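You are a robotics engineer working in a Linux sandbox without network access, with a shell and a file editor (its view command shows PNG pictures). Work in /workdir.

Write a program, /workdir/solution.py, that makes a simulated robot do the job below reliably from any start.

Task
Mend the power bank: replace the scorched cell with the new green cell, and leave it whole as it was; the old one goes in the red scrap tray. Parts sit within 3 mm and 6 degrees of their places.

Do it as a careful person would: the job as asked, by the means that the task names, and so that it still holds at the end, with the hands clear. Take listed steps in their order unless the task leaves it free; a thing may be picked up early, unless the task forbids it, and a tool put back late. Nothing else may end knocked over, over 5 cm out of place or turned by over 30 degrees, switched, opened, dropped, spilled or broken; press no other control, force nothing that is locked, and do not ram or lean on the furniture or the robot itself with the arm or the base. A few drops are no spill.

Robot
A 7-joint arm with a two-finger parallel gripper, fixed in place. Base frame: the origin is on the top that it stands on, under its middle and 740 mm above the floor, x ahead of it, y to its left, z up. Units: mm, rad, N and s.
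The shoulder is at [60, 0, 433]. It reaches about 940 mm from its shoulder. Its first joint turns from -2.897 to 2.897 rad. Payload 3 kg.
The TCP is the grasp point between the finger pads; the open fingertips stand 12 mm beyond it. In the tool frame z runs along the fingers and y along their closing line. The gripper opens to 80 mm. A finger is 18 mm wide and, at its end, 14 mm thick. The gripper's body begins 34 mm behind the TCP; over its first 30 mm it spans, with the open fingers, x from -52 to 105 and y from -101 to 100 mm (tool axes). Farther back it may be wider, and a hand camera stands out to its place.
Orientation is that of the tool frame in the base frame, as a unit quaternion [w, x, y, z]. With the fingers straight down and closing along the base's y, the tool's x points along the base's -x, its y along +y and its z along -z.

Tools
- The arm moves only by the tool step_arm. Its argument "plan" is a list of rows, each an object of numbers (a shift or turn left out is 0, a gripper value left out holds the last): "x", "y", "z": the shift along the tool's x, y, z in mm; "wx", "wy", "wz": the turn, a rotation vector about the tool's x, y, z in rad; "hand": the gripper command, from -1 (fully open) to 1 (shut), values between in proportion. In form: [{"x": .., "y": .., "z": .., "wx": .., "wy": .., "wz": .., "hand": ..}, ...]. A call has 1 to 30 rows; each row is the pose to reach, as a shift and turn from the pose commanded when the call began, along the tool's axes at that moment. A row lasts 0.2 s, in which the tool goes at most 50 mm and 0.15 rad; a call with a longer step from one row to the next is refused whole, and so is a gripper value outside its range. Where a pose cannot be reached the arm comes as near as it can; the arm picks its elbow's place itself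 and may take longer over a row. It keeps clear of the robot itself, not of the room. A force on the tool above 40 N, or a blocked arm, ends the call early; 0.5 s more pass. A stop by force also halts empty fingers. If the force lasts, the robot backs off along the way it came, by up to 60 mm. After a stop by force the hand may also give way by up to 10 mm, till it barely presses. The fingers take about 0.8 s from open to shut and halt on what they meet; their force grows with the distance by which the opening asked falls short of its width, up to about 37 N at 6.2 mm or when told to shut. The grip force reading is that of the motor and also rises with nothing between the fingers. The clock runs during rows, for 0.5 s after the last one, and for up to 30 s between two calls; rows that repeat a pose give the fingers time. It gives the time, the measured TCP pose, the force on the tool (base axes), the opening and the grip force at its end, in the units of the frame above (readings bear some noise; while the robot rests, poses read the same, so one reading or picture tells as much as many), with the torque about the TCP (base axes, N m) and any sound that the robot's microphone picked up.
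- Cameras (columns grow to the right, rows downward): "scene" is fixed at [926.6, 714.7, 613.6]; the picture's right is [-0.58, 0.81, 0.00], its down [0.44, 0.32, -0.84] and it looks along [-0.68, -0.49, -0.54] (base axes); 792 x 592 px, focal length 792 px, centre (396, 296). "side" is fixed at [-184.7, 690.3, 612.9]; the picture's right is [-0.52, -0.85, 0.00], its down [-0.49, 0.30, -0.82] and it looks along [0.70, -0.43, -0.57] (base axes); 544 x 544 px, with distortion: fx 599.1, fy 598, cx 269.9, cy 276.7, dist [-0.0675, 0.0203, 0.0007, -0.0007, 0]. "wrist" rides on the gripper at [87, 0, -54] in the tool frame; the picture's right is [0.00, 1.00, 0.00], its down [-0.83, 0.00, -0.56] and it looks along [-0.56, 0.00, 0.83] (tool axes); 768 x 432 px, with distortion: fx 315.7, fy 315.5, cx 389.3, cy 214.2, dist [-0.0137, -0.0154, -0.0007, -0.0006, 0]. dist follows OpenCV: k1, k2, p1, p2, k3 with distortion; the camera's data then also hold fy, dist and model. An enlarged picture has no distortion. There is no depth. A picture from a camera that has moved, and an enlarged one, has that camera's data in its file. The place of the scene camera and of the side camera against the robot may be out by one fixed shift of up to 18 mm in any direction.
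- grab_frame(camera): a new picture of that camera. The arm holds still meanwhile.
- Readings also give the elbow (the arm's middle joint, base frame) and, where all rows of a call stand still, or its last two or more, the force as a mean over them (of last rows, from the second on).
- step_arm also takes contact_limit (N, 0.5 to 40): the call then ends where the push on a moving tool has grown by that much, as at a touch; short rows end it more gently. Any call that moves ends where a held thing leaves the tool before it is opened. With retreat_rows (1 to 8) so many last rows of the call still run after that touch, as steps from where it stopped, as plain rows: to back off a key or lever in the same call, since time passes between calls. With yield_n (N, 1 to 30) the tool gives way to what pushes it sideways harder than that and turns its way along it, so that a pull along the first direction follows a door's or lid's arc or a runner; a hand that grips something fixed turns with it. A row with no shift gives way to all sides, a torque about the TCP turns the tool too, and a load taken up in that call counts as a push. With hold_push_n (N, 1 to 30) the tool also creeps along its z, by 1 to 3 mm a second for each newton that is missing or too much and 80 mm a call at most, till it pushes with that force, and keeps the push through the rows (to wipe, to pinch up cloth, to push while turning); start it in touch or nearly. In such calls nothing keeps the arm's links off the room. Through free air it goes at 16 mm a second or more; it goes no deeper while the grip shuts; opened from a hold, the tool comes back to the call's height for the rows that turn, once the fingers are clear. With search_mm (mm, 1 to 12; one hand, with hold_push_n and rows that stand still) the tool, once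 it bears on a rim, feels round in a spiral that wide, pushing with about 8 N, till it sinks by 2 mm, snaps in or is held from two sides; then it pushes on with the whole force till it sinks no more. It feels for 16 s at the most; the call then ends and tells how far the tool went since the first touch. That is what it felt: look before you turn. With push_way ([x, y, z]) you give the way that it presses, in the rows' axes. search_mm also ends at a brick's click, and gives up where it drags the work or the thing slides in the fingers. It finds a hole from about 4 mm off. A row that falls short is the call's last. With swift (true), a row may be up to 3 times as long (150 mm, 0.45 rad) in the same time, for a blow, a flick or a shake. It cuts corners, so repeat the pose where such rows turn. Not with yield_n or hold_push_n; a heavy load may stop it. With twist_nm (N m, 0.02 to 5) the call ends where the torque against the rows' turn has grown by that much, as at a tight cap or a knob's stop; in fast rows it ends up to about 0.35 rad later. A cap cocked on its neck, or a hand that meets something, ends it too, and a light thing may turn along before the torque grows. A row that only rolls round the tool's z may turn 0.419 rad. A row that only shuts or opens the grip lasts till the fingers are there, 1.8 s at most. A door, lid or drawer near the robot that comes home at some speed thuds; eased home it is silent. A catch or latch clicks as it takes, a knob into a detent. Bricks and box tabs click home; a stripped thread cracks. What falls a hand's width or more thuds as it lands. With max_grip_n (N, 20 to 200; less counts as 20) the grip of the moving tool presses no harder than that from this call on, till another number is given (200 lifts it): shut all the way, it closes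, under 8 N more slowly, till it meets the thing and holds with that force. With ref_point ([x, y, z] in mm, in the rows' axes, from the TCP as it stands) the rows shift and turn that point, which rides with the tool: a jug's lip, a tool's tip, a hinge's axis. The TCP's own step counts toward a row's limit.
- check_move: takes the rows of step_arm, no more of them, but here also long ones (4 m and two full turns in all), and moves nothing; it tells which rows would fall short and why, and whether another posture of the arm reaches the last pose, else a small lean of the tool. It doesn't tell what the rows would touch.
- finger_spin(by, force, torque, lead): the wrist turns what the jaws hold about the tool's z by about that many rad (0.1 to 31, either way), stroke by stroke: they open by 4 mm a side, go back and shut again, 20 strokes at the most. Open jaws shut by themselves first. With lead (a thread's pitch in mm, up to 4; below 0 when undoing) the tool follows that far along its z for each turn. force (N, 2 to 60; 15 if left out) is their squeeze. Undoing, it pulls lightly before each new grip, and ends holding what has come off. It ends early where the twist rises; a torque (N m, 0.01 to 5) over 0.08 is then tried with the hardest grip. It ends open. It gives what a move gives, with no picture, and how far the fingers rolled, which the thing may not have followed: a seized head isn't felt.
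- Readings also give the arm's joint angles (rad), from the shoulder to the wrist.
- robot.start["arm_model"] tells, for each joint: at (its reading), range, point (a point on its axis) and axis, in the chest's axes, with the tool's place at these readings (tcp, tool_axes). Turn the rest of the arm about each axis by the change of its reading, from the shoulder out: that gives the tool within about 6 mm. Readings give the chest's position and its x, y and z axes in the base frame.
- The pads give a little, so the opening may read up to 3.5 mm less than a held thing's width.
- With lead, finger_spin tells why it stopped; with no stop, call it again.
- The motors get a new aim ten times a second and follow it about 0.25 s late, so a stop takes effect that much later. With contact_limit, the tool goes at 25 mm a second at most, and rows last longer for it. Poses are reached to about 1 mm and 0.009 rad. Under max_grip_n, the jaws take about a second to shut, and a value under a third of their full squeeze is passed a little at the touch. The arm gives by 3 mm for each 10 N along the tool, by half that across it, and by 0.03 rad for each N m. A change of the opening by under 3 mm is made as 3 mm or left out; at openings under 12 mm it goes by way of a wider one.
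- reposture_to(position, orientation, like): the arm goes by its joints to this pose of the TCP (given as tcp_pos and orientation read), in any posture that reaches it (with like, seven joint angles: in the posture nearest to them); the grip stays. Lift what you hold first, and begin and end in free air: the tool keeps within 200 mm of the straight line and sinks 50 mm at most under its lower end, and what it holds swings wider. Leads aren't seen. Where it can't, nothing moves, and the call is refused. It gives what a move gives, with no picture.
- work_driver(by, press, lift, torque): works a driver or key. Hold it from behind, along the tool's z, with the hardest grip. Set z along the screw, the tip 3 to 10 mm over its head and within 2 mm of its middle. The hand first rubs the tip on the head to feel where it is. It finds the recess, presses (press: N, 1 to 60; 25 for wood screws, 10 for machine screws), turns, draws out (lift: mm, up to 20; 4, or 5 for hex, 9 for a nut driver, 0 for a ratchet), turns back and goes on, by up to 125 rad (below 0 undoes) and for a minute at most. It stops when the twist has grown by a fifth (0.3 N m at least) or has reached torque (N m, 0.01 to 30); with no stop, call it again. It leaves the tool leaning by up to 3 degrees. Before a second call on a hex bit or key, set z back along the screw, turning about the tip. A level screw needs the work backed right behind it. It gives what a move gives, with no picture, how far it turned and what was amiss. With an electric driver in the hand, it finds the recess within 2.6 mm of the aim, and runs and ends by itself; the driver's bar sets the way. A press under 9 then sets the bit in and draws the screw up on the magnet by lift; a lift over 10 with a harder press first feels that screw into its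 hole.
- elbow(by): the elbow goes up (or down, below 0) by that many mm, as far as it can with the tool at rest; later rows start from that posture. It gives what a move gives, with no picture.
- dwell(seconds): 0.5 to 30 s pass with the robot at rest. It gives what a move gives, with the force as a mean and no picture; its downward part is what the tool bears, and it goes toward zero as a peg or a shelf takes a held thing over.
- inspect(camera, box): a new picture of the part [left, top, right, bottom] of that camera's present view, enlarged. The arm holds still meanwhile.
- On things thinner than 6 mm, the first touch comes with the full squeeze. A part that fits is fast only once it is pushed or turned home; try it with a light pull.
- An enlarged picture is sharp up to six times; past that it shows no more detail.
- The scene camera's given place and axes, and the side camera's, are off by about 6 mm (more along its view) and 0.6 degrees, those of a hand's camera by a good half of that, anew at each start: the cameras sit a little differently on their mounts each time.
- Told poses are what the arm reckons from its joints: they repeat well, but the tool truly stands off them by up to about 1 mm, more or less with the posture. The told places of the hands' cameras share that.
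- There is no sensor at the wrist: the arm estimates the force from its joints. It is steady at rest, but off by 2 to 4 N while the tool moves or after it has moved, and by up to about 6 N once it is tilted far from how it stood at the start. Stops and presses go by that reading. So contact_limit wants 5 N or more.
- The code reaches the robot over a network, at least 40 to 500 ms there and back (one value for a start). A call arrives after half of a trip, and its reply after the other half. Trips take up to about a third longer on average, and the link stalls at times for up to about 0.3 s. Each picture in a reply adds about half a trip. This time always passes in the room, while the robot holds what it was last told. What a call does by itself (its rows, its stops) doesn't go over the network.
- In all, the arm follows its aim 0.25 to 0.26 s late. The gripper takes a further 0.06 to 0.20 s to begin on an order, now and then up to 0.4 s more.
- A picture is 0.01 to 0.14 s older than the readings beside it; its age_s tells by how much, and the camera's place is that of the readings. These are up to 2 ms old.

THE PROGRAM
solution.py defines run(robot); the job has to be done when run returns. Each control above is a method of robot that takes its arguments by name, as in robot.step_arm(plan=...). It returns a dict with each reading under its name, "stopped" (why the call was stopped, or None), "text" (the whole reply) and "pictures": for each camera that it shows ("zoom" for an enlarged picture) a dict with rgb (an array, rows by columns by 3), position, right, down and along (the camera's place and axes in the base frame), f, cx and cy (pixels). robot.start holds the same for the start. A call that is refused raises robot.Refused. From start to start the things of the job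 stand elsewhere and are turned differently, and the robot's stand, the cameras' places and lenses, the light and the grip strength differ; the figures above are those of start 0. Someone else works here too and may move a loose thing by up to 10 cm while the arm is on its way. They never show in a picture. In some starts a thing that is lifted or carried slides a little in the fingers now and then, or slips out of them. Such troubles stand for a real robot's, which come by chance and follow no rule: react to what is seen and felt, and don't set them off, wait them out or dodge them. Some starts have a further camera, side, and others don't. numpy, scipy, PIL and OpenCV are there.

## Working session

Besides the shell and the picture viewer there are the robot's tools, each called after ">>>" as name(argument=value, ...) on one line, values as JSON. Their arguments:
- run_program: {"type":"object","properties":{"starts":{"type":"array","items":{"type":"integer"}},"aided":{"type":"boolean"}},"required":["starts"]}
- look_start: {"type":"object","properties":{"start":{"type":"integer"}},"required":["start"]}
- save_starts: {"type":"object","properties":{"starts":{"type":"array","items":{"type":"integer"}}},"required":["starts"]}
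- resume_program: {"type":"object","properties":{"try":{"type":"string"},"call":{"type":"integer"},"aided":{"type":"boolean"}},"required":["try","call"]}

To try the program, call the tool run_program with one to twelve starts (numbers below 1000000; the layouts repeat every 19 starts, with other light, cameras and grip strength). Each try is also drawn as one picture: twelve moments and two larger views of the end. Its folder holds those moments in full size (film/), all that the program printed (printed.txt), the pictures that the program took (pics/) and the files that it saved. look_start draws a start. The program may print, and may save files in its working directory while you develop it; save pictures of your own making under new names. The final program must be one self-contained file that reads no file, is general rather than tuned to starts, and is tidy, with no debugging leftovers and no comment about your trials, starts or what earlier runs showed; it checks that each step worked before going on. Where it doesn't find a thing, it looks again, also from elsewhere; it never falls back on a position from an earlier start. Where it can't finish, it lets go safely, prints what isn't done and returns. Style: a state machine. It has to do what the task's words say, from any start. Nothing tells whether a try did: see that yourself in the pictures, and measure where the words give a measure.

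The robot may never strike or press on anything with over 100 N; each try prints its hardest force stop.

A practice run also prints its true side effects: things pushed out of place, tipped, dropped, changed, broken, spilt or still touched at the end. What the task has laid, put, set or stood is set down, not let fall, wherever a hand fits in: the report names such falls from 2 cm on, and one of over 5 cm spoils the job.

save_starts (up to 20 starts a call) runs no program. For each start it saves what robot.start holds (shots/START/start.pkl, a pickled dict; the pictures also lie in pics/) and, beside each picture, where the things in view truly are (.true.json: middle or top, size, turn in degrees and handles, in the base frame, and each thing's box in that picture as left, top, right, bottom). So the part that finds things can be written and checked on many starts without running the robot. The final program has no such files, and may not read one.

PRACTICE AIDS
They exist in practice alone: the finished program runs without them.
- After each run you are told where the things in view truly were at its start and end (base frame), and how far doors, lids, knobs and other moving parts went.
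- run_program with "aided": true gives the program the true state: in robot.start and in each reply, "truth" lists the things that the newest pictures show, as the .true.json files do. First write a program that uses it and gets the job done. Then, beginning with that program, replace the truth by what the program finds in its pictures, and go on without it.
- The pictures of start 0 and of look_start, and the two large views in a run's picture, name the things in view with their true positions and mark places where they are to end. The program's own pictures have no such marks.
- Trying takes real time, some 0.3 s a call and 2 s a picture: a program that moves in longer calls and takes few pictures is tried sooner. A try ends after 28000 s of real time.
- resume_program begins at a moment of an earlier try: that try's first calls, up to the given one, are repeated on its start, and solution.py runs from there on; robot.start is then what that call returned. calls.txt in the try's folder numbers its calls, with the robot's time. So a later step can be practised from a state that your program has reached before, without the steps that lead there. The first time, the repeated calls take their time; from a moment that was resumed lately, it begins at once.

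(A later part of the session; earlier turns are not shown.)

```bash
cd /workdir && cat src/f_job.py | tail -n +420
```

```text
            if self.new.pose is not None and self.tray.pose is not None:
                return "remove_lid"
        for part in (self.new, self.tray):
            self.find(part)
        return "remove_lid"

    def remove_lid(self):
        self.remove(self.lid, LID_CLEAR)
        return "read_bay"

    def read_bay(self):
        """The scorched cell is the one that is not green."""
        self.view(self.bank @ [5, 0, 45], 170)
        bank = self.sight_bank()
        picture = self.arm.look(bank @ VISE[0].points)
        wrapper = box_points((-18, -6, 7), (0, 6, 7), 1.5)
        green = [picture.sample(picture.colour("green"), picture.project(bank @ seat @ wrapper)).mean()
                 for seat in SEATS]
        if abs(green[0] - green[1]) < 0.15:
            raise Setback("the cells look alike")
        self.old.home = self.new.home = SEATS[int(np.argmin(green))]
        for part in (self.old, self.strap):
            part.pose, part.views = self.bank @ part.home, [picture]
        return "remove_strap"

    def remove_strap(self):
        self.remove(self.strap, STRAP_CLEAR)
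        return "scrap_old_cell"

    def remove(self, part, height):
        """Pull a part off the bank and park it."""
        if not self.arm.load:
            if not part.views:
                self.find(part)
            if self.is_home(part):
                self.pull_off(part, height)
            else:
                self.find_bank()
                self.find(part)
                if self.is_home(part):
                    raise Setback("the vise has been moved")
                if not self.over_bank(part):
                    return
                self.take(part)
        self.park()
        self.confirm(part)

    def pull_off(self, part, height):
        """Lift the lid or strap out of its catch, noting just where it sat."""
        arm = self.arm
        part.grip = self.approach(part, [grip for grip in part.grips if grip.cost == 0])
        self.confirm(part)
        self.grasp(part, part.grip)
        self.measure_hold()
        arm.offset[1] = arm.hold.p[1]
        seated = arm.pose @ arm.hold
        seated = seated @ Pose([(seated.inverse @ part.pose).p[0] / 2, 0, 0])
        self.lift(height)
        home = self.sight_bank().inverse @ seated
        if np.linalg.norm(home.p - part.home.p) < 2.5 and home.tilt < 0.025:
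            part.home = home

    def scrap_old_cell(self):
        arm, old = self.arm, self.old
        self.find(self.tray)
        if not arm.load:
            if not old.views:
                if self.tray_is_filled():
                    return "final_check" if self.is_home(self.lid) else "insert_new_cell"
                self.find(old)
            if self.is_home(old):
                self.draw_old_cell()
            else:
                self.take(old)
        middle = self.tray.pose @ [0, 0, TRAY_FLOOR + CELL_RADIUS]
        poses = sorted((flat(*middle, self.tray.pose.yaw + yaw) for yaw in (0, np.pi)),
                       key=lambda pose: abs(polar(pose @ arm.hold.inverse)[2] - polar(arm.aim)[2]))
        pose = next((pose for pose in poses if self.carry(pose, 34)), None)
        if pose is None:
            raise Setback("the scrap tray is out of reach")
        self.confirm(self.tray)
        if span(self.tray.pose.p, middle) > 6:
            raise Setback("the scrap tray has been moved")
        self.set_down(pose, old.width + 9)
        return "scrap_old_cell"

    def tray_is_filled(self):
        """Whether the picture just taken of the tray shows a cell on its floor."""
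        tray, picture = self.tray.pose, self.tray.views[0]
        height = tray.p[2] + TRAY_FLOOR + CELL_RADIUS
        plan = Plan([picture], flat(*tray.p, tray.yaw), (54, 32), height, 1.0)
        inside = (np.abs(tray.inverse @ plan.points)[..., :2] < [46, 24]).all(2)
        for _, guess in plan.spot(SCRAP, inside):
            fit = fit_shape([picture], SCRAP, guess @ Pose([-5, 0, 0]), [8, 8, 4, 0, 0.1, 0.2], 8)
            if fit.support > 0.5 and abs(fit.pose.p[2] - height) < 10:
                self.old.pose = fit.pose
                return True
        return False

    def draw_old_cell(self):
        """Take the scorched cell out of its seat, after feeling how deep it lies."""
        arm, old = self.arm, self.old
        old.pose = self.bank @ old.home
        grip = self.approach(old, bay_grips(old.home))
        self.new.grip = max(self.new.grips[:2], key=lambda other: other.pose.R[0, 0] * grip.pose.R[0, 0])
        old.pose = self.sight_bank() @ old.home
        touch = self.grasp_pose(old, grip) @ Pose([0, 0, -BAY_DEPTH - CELL_RADIUS])
        arm.jaws(0)
        arm.follow(touch @ Pose([0, 0, -6]))
        if arm.feel(touch.R[:, 2] * 12, 5, 1.0):
            arm.offset[2] -= np.clip((touch.inverse @ arm.pose).p[2], -3, 3)
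        arm.follow(touch @ Pose([0, 0, -7]))
        self.grasp(old, grip)
        self.lift(22)

    def insert_new_cell(self):
        arm, new = self.arm, self.new
        if not arm.load:
            self.find(new)
            if self.is_home(new, 8) and self.cells_match():
                return "fit_strap"
            self.take(new)
        seat = new.home @ lean(new.home)
        if self.fits_bay() and self.carry(self.bank @ seat, 26) and self.fits_bay():
            tool = self.sight_bank() @ seat @ arm.hold.inverse
            too_deep = max(FINGERTIP + arm.offset[2] - arm.hold.p[2] - BAY_DEPTH, 0)
            arm.follow(tool + UP * 16)
            arm.feel(-UP * (16 - too_deep), 5)
            self.let_go(BAY_OPENING)
        else:
            self.park()
        return "insert_new_cell"

    def cells_match(self):
        """Whether the new cell lies as the sound one does, seen from aslant."""
        new = self.new
        self.view(new.pose.p, 130, pitch=0.0)
        picture = self.arm.look(self.bank @ box_points((-25, -32, 35), (55, 32, 55), 100))
        ends = np.array([[-30, 0, 0], [30, 0, 0]])
        errors = {}
        for seat in SEATS:
            fit = fit_shape([picture], new.shape, self.bank @ seat, [3, 3, 3, 0, 0.1, 0.1], 5)
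            errors[seat] = fit.pose @ ends - (self.bank @ seat) @ ends
            if fit.support < 0.5:
                return False
        return np.linalg.norm(np.subtract(*errors.values()), axis=1).max() < 2.5

    def fits_bay(self):
        """Whether the cell is so held that the fingers pass the clips and the post."""
        hold = self.arm.hold
        return abs(hold.R[0, 0]) > 0.992 and abs(hold.inverse.p[0] - BAY_GRIP_X) < 7

    def fit_strap(self):
        self.refit(self.strap, STRAP_CLEAR, 11)
        return "fit_lid"

    def fit_lid(self):
        self.refit(self.lid, LID_CLEAR, 22)
        return "final_check"

    def refit(self, part, height, free):
        """Put a part back and press it till it snaps. Till `free` over its place it meets nothing."""
        arm = self.arm
        if not arm.load:
            self.find(part)
            if not self.is_home(part):
                self.take(part)
        if arm.load:
            if arm.hold.R[2, 2] > -0.97 or not self.carry(self.bank @ part.home, height):
                self.park()
                raise Setback(f"the {part.name} has to be gripped anew")
            bank = self.sight_bank()
            for nudge in NUDGES:
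                tool = bank @ Pose([*nudge, 0]) @ part.home @ arm.hold.inverse
                arm.follow(tool + UP * free)
                arm.feel(-UP * (free + 4), 7)
                if arm.pose.p[2] < tool.p[2] + 3:
                    break
                arm.follow(arm.pose.at_height(tool.p[2] + free))
                self.measure_hold()
            else:
                raise Setback(f"the {part.name} catches on the way down")
            arm.feel(-UP * 15, 24, 1.0)
            self.let_go(part.width + 12)
            self.confirm(part)
        if not arm.snapped:
            self.press_home(part)
        self.find(part)
        if not self.is_home(part, 2.5):
            raise Setback(f"the {part.name} is not in its place")

    def final_check(self):
        self.find(self.tray)
        if not self.tray_is_filled():
            self.old.views = []
            return "scrap_old_cell"
        self.find(self.lid)
        return "done" if self.is_home(self.lid) else "fit_lid"


def run(robot):
    Job(robot).run()
```

```bash
cd /workdir && cat src/a_core.py src/b_shapes.py src/c_vision.py
```

```text
"""Mend the power bank: swap its scorched cell for the new green one.

Lengths are in mm, angles in rad, forces in N. The bank frame has its origin
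on the table under the middle of the lid, x away from the USB end and z up.
"""
import re
from collections import Counter, namedtuple
from contextlib import suppress
from itertools import product

import cv2
import numpy as np
from scipy.spatial import ConvexHull
from scipy.spatial.transform import Rotation

UP = np.array([0.0, 0.0, 1.0])


# ---------------------------------------------------------------- rigid poses

class Pose:
    """A rigid transform. `a @ b` chains poses, `a @ points` moves points."""

    def __init__(self, p=(0, 0, 0), R=None):
        self.p = np.array(p, float)
        self.R = np.eye(3) if R is None else np.array(R, float)

    @classmethod
    def of(cls, six):
        """The pose of a shift followed by a rotation vector."""
        return cls(six[:3], cv2.Rodrigues(np.array(six[3:6], float))[0])

    def __matmul__(self, other):
        if isinstance(other, Pose):
            return Pose(self.R @ other.p + self.p, self.R @ other.R)
        return np.asarray(other, float) @ self.R.T + self.p

    def __add__(self, shift):
        return Pose(self.p + shift, self.R)

    @property
    def inverse(self):
        return Pose(-self.R.T @ self.p, self.R.T)

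    @property
    def six(self):
        return np.r_[self.p, Rotation.from_matrix(self.R).as_rotvec()]

    @property
    def yaw(self):
        return np.arctan2(self.R[1, 0], self.R[0, 0])

    @property
    def tilt(self):
        return np.arccos(np.clip(self.R[2, 2], -1, 1))

    def at_height(self, z):
        return Pose([self.p[0], self.p[1], z], self.R)


def turn(x=0.0, y=0.0, z=0.0):
    return Pose.of([0, 0, 0, x, y, z])


def flat(x, y, z, yaw=0.0):
    return Pose.of([x, y, z, 0, 0, yaw])


def wrap(angle, period=2 * np.pi):
    return (angle + period / 2) % period - period / 2


def unit(v):
    return v / np.linalg.norm(v, axis=-1, keepdims=True)


def span(a, b):
    """The level distance between two points."""
    return float(np.hypot(a[0] - b[0], a[1] - b[1]))


def angle_between(a, b):
    return np.arccos(np.clip((np.trace(a.R.T @ b.R) - 1) / 2, -1, 1))


def box_points(low, high, spacing=10.0):
    axes = [np.linspace(a, b, int((b - a) / spacing) + 2) for a, b in zip(low, high)]
    return np.stack(np.meshgrid(*axes), -1).reshape(-1, 3)


def cheapest_first(options):
    """The choices of (cost, choice) pairs."""
    return [choice for _, choice in sorted(options, key=lambda option: option[0])]


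HAND_DOWN = turn(y=np.pi)       # fingers down, the hand camera looking along +x
HALF_TURN = turn(z=np.pi)


# --------------------------------------------------------------------- shapes

class Solid:
    """A convex piece of a thing, and the colour by which its outline shows.

    A `faint` one shows only against the thing's other pieces.
    """

    def __init__(self, points, colour=None, faint=False):
        self.points = np.array(points, float)
        self.colour = colour
        self.faint = faint
        self.faces = np.unique(ConvexHull(self.points).equations.round(4), axis=0)

    def hides(self, eye, points):
        """Which sight lines from the eye to the points pass through it."""
        start = self.faces[:, :3] @ eye + self.faces[:, 3] + 0.25
        slope = (points - eye) @ self.faces[:, :3].T
        with np.errstate(divide="ignore", invalid="ignore"):
            cross = -start / slope
        enter = np.where(slope < 0, cross, 0).max(1)
        leave = np.where(slope >= 0, cross, 1).min(1)
        return enter < np.minimum(leave, 1)


def ring(length, width, radius, z, steps=6):
    """Points round a level rectangle with rounded corners."""
    points = []
    for k, (sx, sy) in enumerate([(1, 1), (-1, 1), (-1, -1), (1, -1)]):
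        for a in (k + np.linspace(0, 1, steps)) * np.pi / 2:
            points.append([sx * (length / 2 - radius) + radius * np.cos(a),
                           sy * (width / 2 - radius) + radius * np.sin(a), z])
    return points


def block(length, width, bottom, top, radius, bevel=0.0):
    """Points of a block with rounded corners and a rounded upper edge."""
    points = ring(length, width, radius, bottom)
    for a in np.linspace(0, np.pi / 2, 5 if bevel else 1):
        inset = bevel * (1 - np.cos(a))
        points += ring(length - 2 * inset, width - 2 * inset, max(radius - inset, 0.05),
                       top - bevel * (1 - np.sin(a)))
    return points


def peg(radius, bottom, top):
    """Points of a cylinder along z."""
    return ring(2 * radius, 2 * radius, radius, bottom, 9) + ring(2 * radius, 2 * radius, radius, top, 9)


def rod(x0, x1, radius):
    """Points of a cylinder along x."""
    return [[x, radius * np.cos(a), radius * np.sin(a)]
            for x in (x0, x1) for a in np.arange(32) * np.pi / 16]


def cell_shape(colour):
    return [Solid(rod(-21.5, 31.8, 9.15), colour),
            Solid(rod(-31.1, -21.5, 9.22) + rod(-32, -31.1, 8.35), "red"),
            Solid(rod(31.8, 32.6, 9.1), "not " + colour, faint=True)]


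class Part:
    """A movable thing: its shape, how it may lie and be gripped, and where it was last seen."""

    def __init__(self, name, shape, grips=(), toppled=(), home=None):
        self.name = name
        self.shape = shape
        self.grips = sorted(grips, key=lambda grip: grip.cost)
        self.postures = [Pose(), *toppled]
        self.home = home                # its place in the bank frame
        self.grip = None                # the one that is known to serve there
        self.width = 0.0                # between the fingers
        self.points = np.concatenate([solid.points for solid in shape])
        self.low, self.high = self.points.min(0), self.points.max(0)
        self.middle = (self.low + self.high) / 2
        self.pose = None
        self.views = []                 # the pictures that the pose was taken from

    def resting(self, pose, level):
        """The pose shifted up or down till the part stands on the level."""
        return pose + UP * (level - (pose @ self.points)[:, 2].min())


# The lid and the strap have their origin in the middle of their top, a cell in
# its middle with the red plus end toward -x, the tray in the middle of its foot.
LID = [Solid(block(114, 59.1, -27.1, 0, 3.9, 2.2), "white")]
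STRAP = [Solid(block(15.7, 47.7, -6, 0, 1.8, 0.5), "orange"), Solid(peg(5.2, -15.7, -6), "orange"),
         Solid(peg(2.4, -15.7, -15.6), "not orange", faint=True)]       # plate, socket and hole
TRAY = [Solid(ring(115.3, 70.5, 8.6, 24.3) + ring(112, 67, 5, 0), "red")]
SCRAP = [Solid(rod(-21.5, 32.6, 9.15), "not red")]     # a cell as it shows in the tray
MAT = 6.0                               # top of the blue board, in the bank frame
LID_HOME = Pose([0, 0, 63.0])
STRAP_HOME = Pose([31.3, 0, 60.5])
SEATS = [Pose([16.0, side * 15.55, 44.4]) for side in (1, -1)]
VISE = [Solid(block(159.3, 89.5, MAT, 20.5, 5.6), "not blue"), Solid(block(146, 40, 21, 35, 1))]
CLOSED_BANK = VISE + [Solid(LID_HOME @ LID[0].points, "white"), Solid(block(115, 60, 21, 35.5, 3))]
OPEN_BANK = VISE + [Solid(block(116, 61, 21, 42, 3)),
                    Solid(Pose([16, 0, 0]) @ block(68, 55, 42, 55, 1))]


# --------------------------------------------------------------------- vision

MAT_COLOUR = np.array([69.0, 92.0, 122.0])      # in neutral light


class Eye:
    """What has been learnt about a camera: its misplacement and colour cast."""

    def __init__(self):
        self.error = Pose()
        self.gain = np.ones(3)


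class Picture:
    """One picture, taken as that of a pinhole camera."""

    def __init__(self, data, eye, screens=()):
        self.eye = eye
        self.screens = screens      # solids in the way, each with its pose
        self.raw = cv2.GaussianBlur(data["rgb"].astype(np.float32), (0, 0), 0.8)
        self.size = np.array(self.raw.shape[1::-1])
        self.focal = float(data["f"])
        self.centre = np.array([data["cx"], data["cy"]], float)
        u, _, vt = np.linalg.svd(np.c_[data["right"], data["down"], data["along"]])
        self.told = Pose(data["position"], u @ vt)
        self.develop()

    def develop(self):
        gain = self.eye.gain.astype(np.float32)
        self.rgb = np.minimum(self.raw * gain, 255 * gain.min())
        self.maps = {}

    def balance(self):
        """Learn the camera's colour cast, taking the bluest patches for the board."""
        patches = cv2.resize(self.raw, None, fx=1 / 8, fy=1 / 8, interpolation=cv2.INTER_AREA)
        blueness = (patches[..., 2] - patches[..., 0]) / (patches.sum(2) + 40)
        mat = np.median(patches[blueness >= np.percentile(blueness, 92)], 0)
        self.eye.gain = MAT_COLOUR / np.maximum(mat, 10)
        self.develop()
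        return self

    @property
    def camera(self):
        return self.told @ self.eye.error

    def project(self, points, camera=None):
        local = (camera or self.camera).inverse @ points
        return self.centre + self.focal * local[..., :2] / np.maximum(local[..., 2:], 1)

    def on_level(self, pixels, z):
        """Where the sight lines of the pixels meet the level z."""
        xy = (np.asarray(pixels, float) - self.centre) / self.focal
        rays = np.concatenate([xy, np.ones_like(xy[..., :1])], -1) @ self.camera.R.T
        return self.camera.p + rays * (z - self.camera.p[2]) / np.minimum(rays[..., 2:], -1e-3)

    def colour(self, name):
        """A map that is near 1 on the named colour and near 0 off it."""
        if name.startswith("not "):
            return 1 - self.colour(name[4:])
        if name not in self.maps:
            total = self.rgb.sum(2) + 40
            r, g, b = (self.rgb[..., k] / total for k in range(3))
            self.maps[name] = np.clip(COLOURS[name](r, g, b, total), 0, 1).astype(np.float32)
        return self.maps[name]

    def sample(self, image, pixels):
        pixels = np.atleast_2d(pixels).astype(np.float32)
        grid = pixels if pixels.ndim == 3 else pixels[None]
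        values = cv2.remap(image, grid[..., 0], grid[..., 1], cv2.INTER_LINEAR,
                           borderMode=cv2.BORDER_REPLICATE)
        return values if pixels.ndim == 3 else values[0]

    def shows(self, points, own=()):
        """Which points are in the picture, and not behind the hand or its load."""
        pixels = self.project(points)
        seen = ((pixels >= 2) & (pixels < self.size - 3)).all(-1)
        for solid, pose in self.screens:
            if solid not in own:
                back = pose.inverse
                seen &= ~solid.hides(back @ self.camera.p, back @ points)
        return seen


COLOURS = {
    "blue": lambda r, g, b, total: (b - r) / 0.2,
    "green": lambda r, g, b, total: (g - np.maximum(r, b)) / 0.16,
    "red": lambda r, g, b, total: (r - g - np.maximum(g - b, 0)) / 0.25,
    "orange": lambda r, g, b, total: np.minimum(r - g, 1.5 * (g - b)) / 0.2,
    "brown": lambda r, g, b, total: np.minimum(r - b, 3 * (g - b)) / 0.2,
    "white": lambda r, g, b, total: np.log(total / 150) / 1.7 * np.clip(
        1.3 - 6 * np.maximum(np.abs(r - b), np.abs(g - (r + b) / 2)), 0, 1),
}


def outline(picture, shape, pose, spacing=1.5):
    """Visible points of a shape's outline: (solid, own points, pixel normals)."""
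    eye = pose.inverse @ picture.camera.p
    for solid in shape:
        if solid.colour is None:
            continue
        pixels = picture.project(pose @ solid.points).astype(np.float32)
        order = cv2.convexHull(pixels, returnPoints=False)[:, 0]
        order = np.r_[order, order[0]]
        corners = solid.points[order]
        along = np.r_[0, np.cumsum(np.linalg.norm(np.diff(corners, axis=0), axis=1) + 1e-6)]
        marks = np.arange(spacing / 2, along[-1], spacing)
        points = np.stack([np.interp(marks, along, corners[:, k]) for k in range(3)], 1)
        sides = np.diff(pixels[order], axis=0)[np.searchsorted(along, marks) - 1]
        normals = unit(sides[:, ::-1] * [1, -1] + 1e-9)
        seen = picture.shows(pose @ points, shape)
        backed = np.zeros(len(points), bool)
        for other in shape:
            if other is not solid:
                seen &= ~other.hides(eye, points)
                if solid.faint or other.colour == solid.colour:
                    backed |= other.hides(eye, 2 * points - eye)
        seen &= backed == solid.faint
        if seen.any():
            yield solid, points[seen], normals[seen]


Edges = namedtuple("Edges", "picture points pixels normals scale found")
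Fit = namedtuple("Fit", "pose support")


def find_edges(picture, shape, pose, reach):
    """Look across the outline, `reach` to each side, for where the colour ends."""
    for solid, points, normals in outline(picture, shape, pose):
        world = pose @ points
        scale = picture.focal / (picture.camera.inverse @ world)[:, 2]
        rows = np.arange(len(points))

        def across(image, middles, steps):
            return picture.sample(image, middles[:, None] + steps[:, None] * normals[:, None])

        count = np.ceil(reach * scale.mean()) + 1
        steps = np.arange(-count - 2, count + 3)
        values = across(picture.colour(solid.colour), picture.project(world), steps)
        drop = (values[:, :-4] + values[:, 1:-3] - values[:, 3:-1] - values[:, 4:]) / 2
        best = np.argmax(drop * (1 - 0.5 * (steps[2:-2] / count) ** 2), 1)
        found = drop[rows, best] > 0.1
        pixels = picture.project(world) + steps[best + 2, None] * normals

        # A colour map spreads into dark surroundings; the plain picture doesn't.
        rgb = across(picture.rgb, pixels, np.arange(-4.0, 5.0))
        profile = np.einsum("nsc,nc->ns", rgb, rgb[:, :2].sum(1) - rgb[:, -2:].sum(1))
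        slope = profile[:, :-2] - profile[:, 2:]
        best = 1 + np.argmax(slope[:, 1:-1], 1)
        a, b, c = (slope[rows, best + k] for k in (-1, 0, 1))
        shift = best - 3 + np.clip((a - c) / np.minimum(2 * (a - 2 * b + c), -1e-6), -1, 1)
        pixels += shift[:, None] * normals
        found &= ((pixels > 2) & (pixels < picture.size - 3)).all(1)
        yield Edges(picture, points, pixels, normals, scale, found)


def edge_errors(edges, pose):
    """How far each edge that was found lies off the outline."""
    return np.concatenate([np.zeros(0)] + [
        (((e.picture.project(pose @ e.points) - e.pixels) * e.normals).sum(1) / e.scale)[e.found]
        for e in edges])


def fit_shape(pictures, shape, guess, freedom, reach=6.0):
    """Fit a shape's outline to pictures.

    `freedom` tells how far the pose may be off the guess along and about its
    own axes; six more numbers do the same for the camera's error, which is then
    fitted along with it. The support is the share of the outline that is borne
    out, in the picture where that is least.
    """
    free = np.flatnonzero(freedom)
    spread = np.array(freedom, float)[free]
    eye = pictures[0].eye
    error = eye.error

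    def moved(v):
        change = np.zeros(12)
        change[free] = v * spread
        eye.error = error @ Pose.of(change[6:])
        return guess @ Pose.of(change[:6])

    v = np.zeros(len(free))
    for width in reach * np.array([1, 1, 0.6, 0.35, 0.2, 0, 0]):
        width = max(width, 1.0)
        edges = [e for p in pictures for e in find_edges(p, shape, moved(v), width)]
        for _ in range(3):
            errors = edge_errors(edges, moved(v))
            slopes = np.stack([edge_errors(edges, moved(v + 1e-3 * d)) - errors
                               for d in np.eye(len(v))], 1) / 1e-3
            weights = 1 / (errors ** 2 + (width / 4) ** 2) / (1 + (errors / width * 2) ** 4) / 4
            v -= np.linalg.solve(slopes.T @ (slopes * weights[:, None]) + np.eye(len(v)),
                                 slopes.T @ (errors * weights) + v)
    return Fit(moved(v), min(support(p, shape, moved(v)) for p in pictures))


def support(picture, shape, pose):
    """The share of the outline along which the picture has the right edge."""
    edges = list(find_edges(picture, shape, pose, 1.5))
    total = sum(len(e.points) for e in edges)
    if total < 20:
        return 0.0
    slack = 0.45 + 1 / edges[0].scale.mean()
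    return float((np.abs(edge_errors(edges, pose)) < slack).sum() / total)


def has_colours(picture, shape, pose):
    """Whether each piece of the shape shows its colour well inside its outline."""
    for solid in shape:
        if solid.colour and not solid.faint:
            points = pose @ (0.6 * solid.points + 0.4 * solid.points.mean(0))
            values = picture.sample(picture.colour(solid.colour), picture.project(points))
            if np.percentile(values, 75) < 0.4:
                return False
    return True


class Plan:
    """Pictures redrawn as seen from straight above, for things at one level."""

    def __init__(self, pictures, frame, half_size, level, pitch):
        self.frame, self.pitch = frame, pitch
        xs, ys = np.meshgrid(*(np.arange(-half, half, pitch) for half in half_size))
        self.points = frame.at_height(level) @ np.dstack([xs, ys, 0 * xs])
        self.sources = [(picture, picture.project(self.points),
                         picture.shows(self.points.reshape(-1, 3)).reshape(xs.shape))
                        for picture in pictures]

    def colour(self, name):
        return np.mean([picture.sample(picture.colour(name), pixels) * seen
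                        for picture, pixels, seen in self.sources], 0)

    def stamp(self, points, radius):
        """The footprint of level points, as a mask round the origin."""
        mask = np.zeros((2 * radius + 1, 2 * radius + 1), np.uint8)
        hull = cv2.convexHull(np.round((points[:, :2] / self.pitch + radius) * 8).astype(np.int32))
        return cv2.fillConvexPoly(mask, hull, 1, shift=3).astype(np.float32)

    def spot(self, shape, allowed, count=4):
        """Likely level poses of a shape as (score, pose), the best first."""
        solids = [solid for solid in shape if solid.colour and not solid.faint]
        rim = max(2, int(round(8 / self.pitch)))
        extent = max(np.hypot(*solid.points[:, :2].T).max() for solid in solids)
        radius = int(extent / self.pitch) + rim + 1
        maps = {solid.colour: self.colour(solid.colour) for solid in solids}
        disc = cv2.getStructuringElement(cv2.MORPH_ELLIPSE, (2 * rim + 1, 2 * rim + 1))
        yaws = np.arange(0, np.pi * len(maps), np.pi / 18)
        scores = []
        for yaw in yaws:
            score = 0
            for name, image in maps.items():
                body = np.max([self.stamp(turn(z=yaw) @ solid.points, radius)
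                               for solid in solids if solid.colour == name], 0)
                border = cv2.dilate(body, disc) - body
                weight = 1 if name == solids[0].colour else 0.25
                score += weight * cv2.filter2D(image, -1, body / body.sum() - border / border.sum(),
                                               borderType=cv2.BORDER_CONSTANT)
            scores.append(score)
        best, which = np.max(scores, 0) * allowed, np.argmax(scores, 0)
        found = []
        for _ in range(count):
            peak = np.unravel_index(np.argmax(best), best.shape)
            if best[peak] < 0.25:
                break
            pose = flat(*self.points[peak], self.frame.yaw + yaws[which[peak]])
            found.append((float(best[peak]), pose))
            best[np.linalg.norm(self.points - self.points[peak], axis=2) < 0.45 * extent] = 0
        return found


def spot_closed_bank(picture):
    """Rough poses of white lids that have the blue board all round them."""
    plan = Plan([picture], flat(300, 0, 0), (650, 850), LID_HOME.p[2] - 8, 4.0)
    blue = (plan.colour("blue") > 0.4).astype(np.float32)
    surround = np.zeros((71, 71), np.float32)
    cv2.circle(surround, (35, 35), 29, 1.0, 10)
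    allowed = cv2.filter2D(blue, -1, surround / surround.sum()) > 0.45
    return [pose.at_height(LID_HOME.p[2]) for _, pose in plan.spot(LID, allowed)]


def darkness(picture, points, percentile):
    """By what share the darkest of the points are darker than most."""
    grey = picture.sample(picture.raw, picture.project(points)).sum(1) + 1
    return 1 - np.percentile(grey, percentile) / np.median(grey)


def has_strap_face(picture, pose):
    """Whether the strap shows a plain top, or a hole in its socket, as it should in this pose."""
    facing = pose.R[:, 2] @ unit(picture.camera.p - pose.p)
    if facing > 0.5:
        return darkness(picture, pose @ box_points((-5, -12, 0), (5, 12, 0), 1), 1) < 0.55
    socket = pose @ box_points((-4, -4, -15.7), (4, 4, -15.7), 0.7)
    return facing > -0.7 or darkness(picture, socket, 3) > 0.35


def face_lid(picture, pose):
    """The lid's pose turned so that its print lies toward +x, or None if unclear."""
    patch = box_points((13, -14, 0), (30, 14, 0), 0.7)
    ink = [darkness(picture, pose @ way @ patch, 6) for way in (Pose(), HALF_TURN)]
    if max(ink) < 0.03 + 1.5 * min(ink):
        return None
    return pose if ink[0] > ink[1] else pose @ HALF_TURN
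```

```bash
cd /workdir && cat devtail.py build.sh drops.sh ed.py lg.sh st.sh post.py; ls runs | tail -20
```

```text
# ---- dev instrumentation (not part of the final program)
import functools, pickle, traceback, time as _time
np.set_printoptions(suppress=True, precision=2, linewidth=200)
_log = open("log.txt", "w"); _n = [0]; _job = [None]
def L(*a):
    print(f"[{_n[0]}]", *a, file=_log, flush=True)
def _six(p):
    j = _job[0]
    if j is not None and j.board is not None: p = j.board.inverse @ p
    return np.r_[p.p, np.degrees(Rotation.from_matrix(p.R).as_euler("xyz"))].round(2).tolist()
DROPS = {}; HAZARD = 0.05; SALT = 0; STOP_AFTER = None
_dropped = Counter(); _rng = [None]
def _drop_row(k):
    part = _job[0].arm.load
    if part is None or "contact_limit" in k or "hand" in k["plan"][0] or len(k["plan"]) < 2: return None
    if _dropped[part.name] >= DROPS.get(part.name, 0): return None
    moved = np.linalg.norm(np.diff([[0, 0, 0]] + [[q["x"], q["y"], q["z"]] for q in k["plan"]], axis=0), axis=1)
    for row, d in enumerate(moved):
        if d > 5 and _rng[0].random() < HAZARD * d / 20:
            _dropped[part.name] += 1
            return row
class _Robot:
    def __init__(s, r): s.r = r; s.start = r.start; s.Refused = r.Refused
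    def __getattr__(s, name):
        f = getattr(s.r, name)
        def call(**k):
            _n[0] += 1
            row = _drop_row(k) if name == "step_arm" else None
            if row is None: r = f(**k)
            else:
                arm = _job[0].arm; plan = [dict(q) for q in k["plan"][:row + 3]]
                plan += [dict(plan[-1]) for _ in range(row + 3 - len(plan))]
                for q in plan[row:]: q["hand"] = float(1 - 2 * min(arm.width + 14, 80) / 80)
                f(plan=plan); r = dict(f(plan=[{"hand": 1.0}])); r["stopped"] = "injected"
                L("DROP", arm.load.name, "row", row, "of", len(k["plan"]))
            if name == "step_arm":
                extra = [x[:150] for x in r["text"].split("\n") if not x.startswith(("time_s", "tcp_pos", "orientation", "contact_force", "torque", "grip_w", "grasp_f", "joint a", "elbow", "chest", "joints allow", "mean f", "stops so"))]
                L("   step", len(k["plan"]), {a: b for a, b in k.items() if a != "plan"} or "", "t", r["time_s"], r["tcp_pos"], "F", r["contact_force"], "T", r["torque"], "w", r["grip_width"], extra or "", "Q", r["text"].split("joint angles: ")[1].split("\n")[0], "E", r["text"].split("elbow: ")[1].split("\n")[0], "S %.2f" % strain(_job[0].arm.aim))
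            elif name == "check_move" and "short" in r["text"]: L("   check", r["text"][:150])
            tr = {t["name"]: (t.get("centre"), t["yaw"], t.get("tilt")) for t in r.get("truth") or [] if t["name"] not in ("blue job board", "power bank leaflet", "red scrap tray")}
            if name == "inspect":
                new = {a: b for a, b in tr.items() if _seen.get(a) != b}; _seen.update(tr)
                if new: L("   TRUTH", new)
            return r
        return call
_fit = fit_shape
def fit_shape(pictures, shape, guess, freedom, reach=6.0):
    f = _fit(pictures, shape, guess, freedom, reach)
    L("  fit", shape[0].colour, [getattr(p, "n", 0) for p in pictures], _six(f.pose), "sup %.2f" % f.support)
    _fits.append(([getattr(p, "n", 0) for p in pictures], [(s.points, s.colour, s.faint) for s in shape], f.pose.six, guess.six, f.support, pictures[0].eye.error.six, pictures[0].eye.gain))
    return f
_seen = {}; _fits = []; _screens = {}
_look = Arm.look
def _look2(self, points=None):
    p = _look(self, points); p.n = _n[0]
    _screens[p.n] = [(s.points, q.six) for s, q in p.screens]
    return p
Arm.look = _look2
def _trace(cls, name):
    f = getattr(cls, name)
    @functools.wraps(f)
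    def g(self, *a, **k):
        L(name.upper() if name in Job.STEPS else " " + name, *[x.name for x in a if isinstance(x, Part)])
        try: r = f(self, *a, **k)
        except Setback as e:
            if name in Job.STEPS: L("SETBACK", e)
            raise
        if name == "measure_hold": L("  hold", self.arm.hold.p.round(2), np.degrees(Rotation.from_matrix((self.arm.hold @ HAND_DOWN).R).as_euler("xyz")))
        if name == "calibrate": L("  cal", self.arm.eye.error.six * [1, 1, 1, 1e3, 1e3, 1e3], self.bank.p, np.degrees(self.bank.yaw), self.arm.eye.gain)
        if name == "draw_old_cell": L("  offset", self.arm.offset, "side", self.old.home.p[1])
        if name == "pull_off": L("  home", a[0].home.six.round(3))
        if name in ("tray_is_filled", "cells_match"): L("  " + name + " ->", r)
        if name == "approach": L("  grip", r.pose.six.round(2), np.round(r[1:], 2))
        if name == "find": L("  found", a[0].name, _six(a[0].pose))
        if name == "carry": L("  carry ->", r, _six(a[0]))
        return r
    setattr(cls, name, g)
for _k in list(Job.STEPS) + ["measure_hold", "draw_old_cell", "approach", "grasp", "take", "park", "find", "confirm", "sight_bank", "pull_off", "tray_is_filled", "cells_match", "set_down", "back_off", "find_bank", "press_home", "study", "carry", "drag"]:
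    if hasattr(Job, _k): _trace(Job, _k)
def run(robot):
    j = _job[0] = Job(_Robot(robot))
    _rng[0] = np.random.default_rng([SALT, int(robot.start["pictures"]["wrist"]["rgb"].sum())])
    try: j.run()
    except Exception: L(traceback.format_exc()); print(traceback.format_exc()[-600:])
    pickle.dump((_fits, _screens), open("fits.pkl", "wb"))
#!/bin/bash
cd /workdir; cat src/[a-y]_*.py > solution.py; [ "$1" = final ] || cat devtail.py >> solution.py; python3 -m py_compile solution.py && wc -l solution.py
#!/bin/bash
# usage: drops.sh '{"lid":2}' hazard salt
cd /workdir; ./build.sh; echo "DROPS = $1; HAZARD = $2; SALT = $3" >> solution.py
def sub(f,a,b):
    f='/workdir/'+f; s=open(f).read(); assert s.count(a)==1,(f,a,s.count(a)); open(f,'w').write(s.replace(a,b))
def between(f,a,b,new):
    f='/workdir/'+f; s=open(f).read(); i=s.index(a); j=s.index(b,i) if b else len(s); open(f,'w').write(s[:i]+new+s[j:])
A,B,V,D,E,J,T='src/a_core.py','src/b_shapes.py','src/c_vision.py','src/d_arm.py','src/e_bench.py','src/f_job.py','devtail.py'
#!/bin/bash
# lg.sh run from to : compact log
grep -v "   step\|   check\|  fit \|\]  [a-z_]* *[a-z ]*$" runs/$1/log.txt | awk -v a=$2 -v b=$3 '{n=substr($1,2)+0} n>=a && n<=b' | cut -c1-${4:-140}
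#!/bin/bash
awk -v a=$2 -v b=$3 '{n=substr($1,2)+0} n>=a && n<=b' runs/$1/log.txt | cut -c1-${4:-170}
import sys,glob,re,numpy as np
for f in sorted(glob.glob(f'runs/{sys.argv[1]}*/log.txt')):
    R=[]
    for l in open(f):
        m=re.search(r'^\[(\d+)\].* Q \[(.*?)\] E \[(.*?)\] S (\S+)',l)
        if m: R.append([float(m[1]),*map(float,m[2].split(',')),*map(float,m[3].split(',')),float(m[4])])
    R=np.array(R); k=R[:,10].argmin(); j=np.abs(R[:,5]).argmax(); t=open(f).read()
    print(f[5:-8],'minelbow',R[k,10],'@',int(R[k,0]),'j5',R[j,5],'@',int(R[j,0]),'j3 %.2f'%np.abs(R[:,3]).max(),'j6min',R[:,6].min(),'j7',R[:,7].min(),R[:,7].max(),'Smax',R[:,11].max(),'checks',t.count('   check'),'leant',t.count('leant'))
024_start6
025_start0
025_start11
025_start13
025_start14
025_start2
025_start6
026_start11
027_start1
027_start12
027_start15
027_start16
027_start17
027_start18
027_start3
027_start4
027_start6
027_start7
027_start8
027_start9
```

```bash
cd /workdir && python3 post.py 027; grep -n "Q \[" runs/027_start16/log.txt | awk '{print}' | python3 -c "
import sys,re
for l in sys.stdin:
    m=re.search(r'\[(\d+)\].* t \S+ (\[.*?\]).* Q (\[.*?\]) E (\[.*?\]) S (\S+)',l)
    if m and 150<int(m[1])<260: print(m[1],m[2],m[3],m[4],m[5])
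" | head -80
```

```text
027_start1 minelbow 509.9 @ 186 j5 1.635 @ 158 j3 0.90 j6min -0.325 j7 -2.482 0.445 Smax 0.37 checks 0 leant 0
027_start12 minelbow 536.2 @ 52 j5 1.763 @ 225 j3 0.69 j6min -0.232 j7 -2.466 1.042 Smax 0.0 checks 96 leant 0
027_start15 minelbow 518.9 @ 190 j5 -2.053 @ 126 j3 0.67 j6min -0.091 j7 -2.218 1.358 Smax 0.0 checks 0 leant 0
027_start16 minelbow 515.0 @ 52 j5 2.876 @ 143 j3 1.68 j6min -0.576 j7 -2.78 0.25 Smax 1.18 checks 100 leant 0
027_start17 minelbow 536.9 @ 192 j5 -1.721 @ 25 j3 0.61 j6min -0.176 j7 -2.461 0.752 Smax 0.0 checks 4 leant 0
027_start18 minelbow 526.0 @ 192 j5 -1.691 @ 25 j3 0.54 j6min -0.096 j7 -2.222 1.183 Smax 0.0 checks 0 leant 0
027_start3 minelbow 539.9 @ 210 j5 -1.754 @ 25 j3 0.56 j6min -0.248 j7 -2.461 0.826 Smax 0.14 checks 0 leant 0
027_start4 minelbow 526.9 @ 52 j5 -1.649 @ 25 j3 0.64 j6min -0.195 j7 -2.475 0.56 Smax 0.0 checks 0 leant 0
027_start6 minelbow 517.9 @ 207 j5 -1.593 @ 25 j3 0.49 j6min -0.403 j7 -2.344 1.138 Smax 0.0 checks 0 leant 0
027_start7 minelbow 549.0 @ 178 j5 -1.768 @ 25 j3 0.58 j6min -0.367 j7 -2.534 0.775 Smax 1.25 checks 0 leant 0
027_start8 minelbow 515.8 @ 192 j5 -2.522 @ 129 j3 0.68 j6min -0.103 j7 -2.288 1.368 Smax 0.0 checks 0 leant 0
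027_start9 minelbow 524.0 @ 52 j5 -1.658 @ 25 j3 0.44 j6min -0.271 j7 -2.299 0.826 Smax 0.0 checks 0 leant 0
180 [510.6, -68.3, 96.8] [-0.457, 0.829, 0.44, 1.883, 2.529, -0.564, -1.97] [330.0, -93.0, 591.8] 0.00
183 [511.6, -68.0, 68.1] [-0.426, 0.897, 0.412, 1.845, 2.496, -0.541, -1.932] [341.9, -91.2, 570.9] 0.00
185 [511.6, -68.0, 68.2] [-0.424, 0.897, 0.41, 1.845, 2.496, -0.541, -1.932] [341.0, -91.1, 571.1] 0.00
186 [511.0, -67.5, 41.3] [-0.372, 0.949, 0.346, 1.806, 2.532, -0.497, -1.962] [352.1, -84.2, 554.2] 0.00
187 [511.0, -68.0, 23.1] [-0.36, 0.993, 0.333, 1.78, 2.512, -0.48, -1.946] [357.0, -82.9, 540.0] 0.00
188 [511.1, -67.4, 22.8] [-0.346, 0.988, 0.325, 1.785, 2.505, -0.473, -1.939] [357.9, -78.9, 541.8] 0.00
189 [511.2, -67.3, 22.8] [-0.344, 0.988, 0.323, 1.787, 2.505, -0.473, -1.937] [357.9, -78.9, 541.8] 0.00
190 [511.2, -67.4, 22.8] [-0.344, 0.988, 0.323, 1.787, 2.505, -0.473, -1.937] [357.9, -78.9, 541.8] 0.00
191 [511.3, -67.1, 34.9] [-0.36, 0.962, 0.34, 1.805, 2.506, -0.487, -1.939] [354.1, -80.9, 550.0] 0.00
192 [510.9, -67.3, 59.8] [-0.387, 0.906, 0.372, 1.84, 2.513, -0.517, -1.944] [345.0, -84.0, 568.0] 0.00
197 [505.9, -40.6, 61.2] [-0.297, 0.878, 0.323, 1.868, 2.581, -0.487, -1.157] [348.0, -61.0, 575.1] 0.00
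199 [505.8, -40.5, 61.1] [-0.297, 0.878, 0.323, 1.868, 2.581, -0.487, -1.157] [348.0, -61.0, 575.1] 0.00
200 [506.2, -40.2, 30.1] [-0.271, 0.951, 0.298, 1.827, 2.55, -0.454, -1.127] [358.0, -58.1, 552.0] 0.00
201 [505.5, -40.4, 23.0] [-0.267, 0.967, 0.295, 1.82, 2.539, -0.445, -1.121] [360.1, -57.6, 547.0] 0.00
202 [505.5, -40.4, 23.0] [-0.267, 0.967, 0.295, 1.82, 2.539, -0.445, -1.119] [360.1, -57.6, 547.0] 0.00
203 [505.4, -40.5, 23.0] [-0.267, 0.967, 0.295, 1.82, 2.539, -0.445, -1.119] [360.1, -57.6, 547.0] 0.00
204 [505.4, -39.8, 68.2] [-0.318, 0.862, 0.353, 1.883, 2.552, -0.499, -1.129] [344.9, -64.0, 580.0] 0.00
210 [504.9, -60.7, 94.4] [-0.654, 0.899, 0.508, 1.826, 2.857, -0.572, -1.637] [316.1, -145.9, 573.0] 0.00
213 [507.6, -42.4, 68.6] [-0.304, 0.867, 0.311, 1.854, 2.653, -0.503, -1.23] [346.0, -63.1, 578.1] 0.00
215 [507.7, -42.1, 68.6] [-0.302, 0.867, 0.309, 1.854, 2.651, -0.503, -1.229] [346.0, -63.1, 578.1] 0.00
216 [507.3, -41.9, 41.9] [-0.304, 0.932, 0.332, 1.836, 2.539, -0.482, -1.122] [355.0, -64.2, 558.9] 0.00
217 [506.6, -40.8, 23.4] [-0.286, 0.976, 0.316, 1.812, 2.522, -0.461, -1.105] [360.1, -62.0, 545.1] 0.00
218 [506.6, -41.0, 23.5] [-0.288, 0.976, 0.318, 1.813, 2.517, -0.461, -1.11] [359.9, -61.9, 546.0] 0.00
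219 [506.5, -40.9, 23.3] [-0.288, 0.976, 0.318, 1.813, 2.517, -0.461, -1.11] [359.9, -62.0, 545.1] 0.00
220 [506.6, -41.0, 23.3] [-0.288, 0.976, 0.318, 1.813, 2.517, -0.461, -1.11] [359.9, -62.0, 545.1] 0.00
221 [506.3, -41.4, 35.1] [-0.3, 0.948, 0.332, 1.831, 2.52, -0.473, -1.112] [356.9, -63.8, 554.1] 0.00
222 [506.5, -41.5, 60.4] [-0.33, 0.89, 0.365, 1.866, 2.527, -0.504, -1.119] [348.1, -68.1, 572.1] 0.00
227 [506.4, -41.2, 61.0] [-0.332, 0.888, 0.365, 1.868, 2.527, -0.504, -1.119] [347.0, -68.2, 572.1] 0.00
229 [505.1, -40.7, 60.9] [-0.33, 0.887, 0.363, 1.873, 2.527, -0.501, -1.115] [347.1, -67.1, 573.0] 0.00
230 [505.2, -40.3, 30.6] [-0.3, 0.956, 0.337, 1.834, 2.496, -0.466, -1.086] [357.9, -64.1, 552.0] 0.00
231 [505.2, -40.6, 23.3] [-0.297, 0.974, 0.332, 1.824, 2.485, -0.461, -1.079] [359.9, -64.0, 546.3] 0.00
232 [505.2, -40.6, 23.3] [-0.297, 0.974, 0.332, 1.824, 2.485, -0.461, -1.079] [359.9, -64.0, 546.3] 0.00
233 [505.2, -40.6, 23.2] [-0.297, 0.974, 0.33, 1.824, 2.489, -0.461, -1.072] [360.1, -63.1, 546.0] 0.00
234 [504.8, -40.5, 68.5] [-0.351, 0.871, 0.391, 1.887, 2.503, -0.515, -1.086] [344.1, -70.0, 578.2] 0.00
240 [505.2, -61.6, 94.6] [-0.658, 0.899, 0.504, 1.824, 2.871, -0.572, -1.651] [316.0, -146.9, 572.9] 0.00
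243 [506.3, -41.2, 68.4] [-0.295, 0.857, 0.305, 1.869, 2.644, -0.487, -1.21] [344.9, -61.0, 580.0] 0.00
245 [506.2, -41.4, 68.2] [-0.293, 0.857, 0.304, 1.869, 2.644, -0.487, -1.208] [345.0, -60.0, 579.9] 0.00
246 [505.6, -41.4, 41.5] [-0.297, 0.923, 0.318, 1.847, 2.559, -0.463, -1.131] [354.1, -62.8, 561.0] 0.00
247 [505.5, -40.9, 23.7] [-0.281, 0.967, 0.304, 1.822, 2.541, -0.445, -1.115] [359.9, -61.0, 548.1] 0.00
248 [505.4, -40.8, 23.6] [-0.281, 0.967, 0.304, 1.822, 2.541, -0.443, -1.115] [359.9, -61.0, 548.1] 0.00
249 [505.3, -40.6, 23.2] [-0.281, 0.967, 0.305, 1.822, 2.536, -0.443, -1.119] [359.9, -61.0, 548.1] 0.00
250 [505.3, -40.7, 23.1] [-0.281, 0.967, 0.305, 1.822, 2.536, -0.443, -1.119] [359.9, -61.0, 548.1] 0.00
251 [504.8, -41.0, 34.5] [-0.293, 0.939, 0.318, 1.843, 2.538, -0.454, -1.121] [356.0, -62.9, 556.0] 0.00
252 [505.2, -40.7, 59.7] [-0.323, 0.883, 0.351, 1.876, 2.545, -0.487, -1.127] [347.0, -65.9, 574.0] 0.00
257 [505.2, -40.8, 60.0] [-0.325, 0.883, 0.354, 1.876, 2.541, -0.487, -1.133] [347.0, -65.9, 574.0] 0.00
259 [505.2, -40.8, 60.0] [-0.325, 0.883, 0.354, 1.876, 2.541, -0.487, -1.133] [347.0, -65.9, 574.0] 0.00
```

```bash
cd /workdir && ./lg.sh 027_start16 0 300 | head -80
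```

```text
[0] SURVEY
[4]    TRUTH {'green cell': ([262.0, -6.0, 15.0], -122.0, 0), 'power bank lid': ([463.0, -138.0, 49.0], 135.0, 0), 'clamped power bank': ([4
[5] CALIBRATE
[26]   cal [-2.81 -0.7  -8.6  -2.45  0.29 -8.98] [ 462.61 -138.78   -0.11] -45.07578282109147 [1.24 1.23 1.33]
[26] TAKE_STOCK
[29] REMOVE_LID
[32]   found lid [-0.11, 0.43, 63.0, 0.0, 0.0, -0.01]
[34]   grip [  0.     0.   -10.     0.     3.14   0.  ] [58.6 74.   0. ]
[42]   hold [-0.23 -0.88 -9.84] [0.25 0.22 0.22]
[45]    TRUTH {'power bank lid': ([463.0, -138.0, 82.0], 135.0, 0)}
[45]   hold [-0.06 -1.03 -9.77] [0.21 0.26 0.2 ]
[46]   home [ 0.24  0.21 62.85 -0.   -0.   -0.  ]
[49]    TRUTH {'power bank lid': ([599.0, -240.0, 57.0], 135.0, 0)}
[49]   hold [-0.14 -0.89 -9.84] [0.17 0.33 0.17]
[49]   carry -> True [168.0, 24.0, 33.1, 0.0, 0.0, 0.0]
[56]    TRUTH {'power bank lid': ([599.0, -240.0, 20.0], 135.0, 0)}
[56] READ_BAY
[59]    TRUTH {'cell strap': ([485.0, -160.0, 53.0], 135.0, 0), 'scorched cell': ([485.0, -138.0, 45.0], 135.0, 0)}
[60] REMOVE_STRAP
[62]   grip [0.   0.   3.6  0.   3.14 0.  ] [47. 60.  0.]
[70]   hold [ 0.08 -1.16  3.75] [-0.04  0.74 -0.26]
[73]    TRUTH {'cell strap': ([485.0, -160.0, 71.0], 135.0, 1)}
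[73]   hold [-0.1  -1.01  3.8 ] [-0.07  0.82 -0.38]
[74]   home [30.48  0.25 60.47 -0.    0.01  0.01]
[77]    TRUTH {'cell strap': ([370.0, -78.0, 51.0], 135.0, 1)}
[77]   hold [-0.27 -1.    4.01] [-0.14  0.84 -0.32]
[77]   carry -> True [-108.0, -24.0, 21.7, 0.0, 0.0, 0.0]
[84]    TRUTH {'cell strap': ([370.0, -79.0, 14.0], 135.0, 0)}
[84] SCRAP_OLD_CELL
[87]   found scrap tray [-184.92, 84.35, 6.0, 0.0, 0.0, -0.02]
[89]   grip [-4.    3.48  8.62 -0.    3.08 -0.6 ] [17.  22.5  1.5]
[105]    TRUTH {'scorched cell': ([485.0, -138.0, 67.0], 135.0, 3)}
[105]   hold [-4.27 -0.79 10.17] [0.   0.63 0.34]
[105]   offset [ 0.   -1.16  1.07] side 15.55
[108]    TRUTH {'scorched cell': ([392.0, 53.0, 54.0], 135.0, 24)}
[108]   hold [-3.59 -1.26 10.  ] [0.   0.48 0.26]
[108]   carry -> True [-184.92, 84.35, 19.2, 0.0, 0.0, -0.02]
[115] SCRAP_OLD_CELL
[118]    TRUTH {'scorched cell': ([391.0, 51.0, 19.0], 135.0, 38)}
[118]   found scrap tray [-185.0, 84.61, 6.0, 0.0, 0.0, 0.03]
[118]   tray_is_filled -> True
[118] INSERT_NEW_CELL
[121]   found new cell [-234.66, -49.2, 15.22, 0.0, 0.0, 102.75]
[123]   grip [-4.   -1.98  9.31  0.    3.12  0.33] [17.   24.    0.82]
[133]    TRUTH {'green cell': ([262.0, -6.0, 52.0], -122.0, 1)}
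[133]   hold [-4.64 -0.14 11.62] [0.   0.11 0.22]
[136] SETBACK a pose is out of reach
[137] INSERT_NEW_CELL
[139]   carry -> False [16.0, 15.55, 44.4, -22.0, 0.0, 0.0]
[141]   carry -> False [-36.0, 96.0, 15.22, 0.0, 0.0, -45.0]
[144]    TRUTH {'green cell': ([514.0, -72.0, 53.0], 135.0, 12)}
[144]   hold [-5.32 -0.89 11.48] [-0.    0.12  0.05]
[144]   carry -> True [-12.0, 84.0, 15.22, 0.0, 0.0, 0.0]
[150] INSERT_NEW_CELL
[181]    TRUTH {'green cell': ([514.0, -71.0, 15.0], 135.0, 14)}
[181]   found new cell [-11.94, 83.41, 15.22, 0.0, 0.0, -0.04]
[183]   grip [-4.    0.    7.    0.    3.14  0.  ] [17. 32.  0.]
[193]    TRUTH {'green cell': ([514.0, -70.0, 52.0], 135.0, 14)}
[193]   hold [-4.67 -0.97  8.89] [0.   0.41 0.09]
[195]   carry -> False [16.0, 15.55, 44.4, -22.0, 0.0, 0.0]
[198]    TRUTH {'green cell': ([506.0, -45.0, 53.0], 90.0, 14)}
[198]   hold [-5.15 -0.51  8.97] [0.   0.33 0.24]
[198]   carry -> True [-36.0, 96.0, 15.22, 0.0, 0.0, -45.0]
[204] INSERT_NEW_CELL
[211]    TRUTH {'green cell': ([506.0, -45.0, 15.0], 90.0, 15)}
[211]   found new cell [-35.63, 95.97, 15.22, 0.0, 0.0, -44.76]
[213]   grip [-4.    0.    7.    0.    3.14  0.  ] [17. 32.  0.]
[223]    TRUTH {'green cell': ([506.0, -45.0, 52.0], 90.0, 18)}
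[223]   hold [-4.52 -0.51  9.05] [0.   0.06 0.31]
[225]   carry -> False [16.0, 15.55, 44.4, -22.0, 0.0, 0.0]
[228]    TRUTH {'green cell': ([506.0, -45.0, 53.0], 90.0, 18)}
[228]   hold [-5.02 -0.15  9.06] [0.   0.06 0.27]
[228]   carry -> True [-36.0, 96.0, 15.22, 0.0, 0.0, -45.0]
[234] INSERT_NEW_CELL
[241]    TRUTH {'green cell': ([505.0, -44.0, 15.0], 90.0, 16)}
[241]   found new cell [-36.91, 95.89, 15.22, 0.0, 0.0, -45.16]
[243]   grip [-4.    0.    7.    0.    3.14  0.  ] [17. 32.  0.]
[253]    TRUTH {'green cell': ([505.0, -44.0, 53.0], 90.0, 14)}
[253]   hold [-4.75 -0.48  7.32] [-0.   -0.25  0.36]
[255]   carry -> False [16.0, 15.55, 44.4, -22.0, 0.0, 0.0]
```

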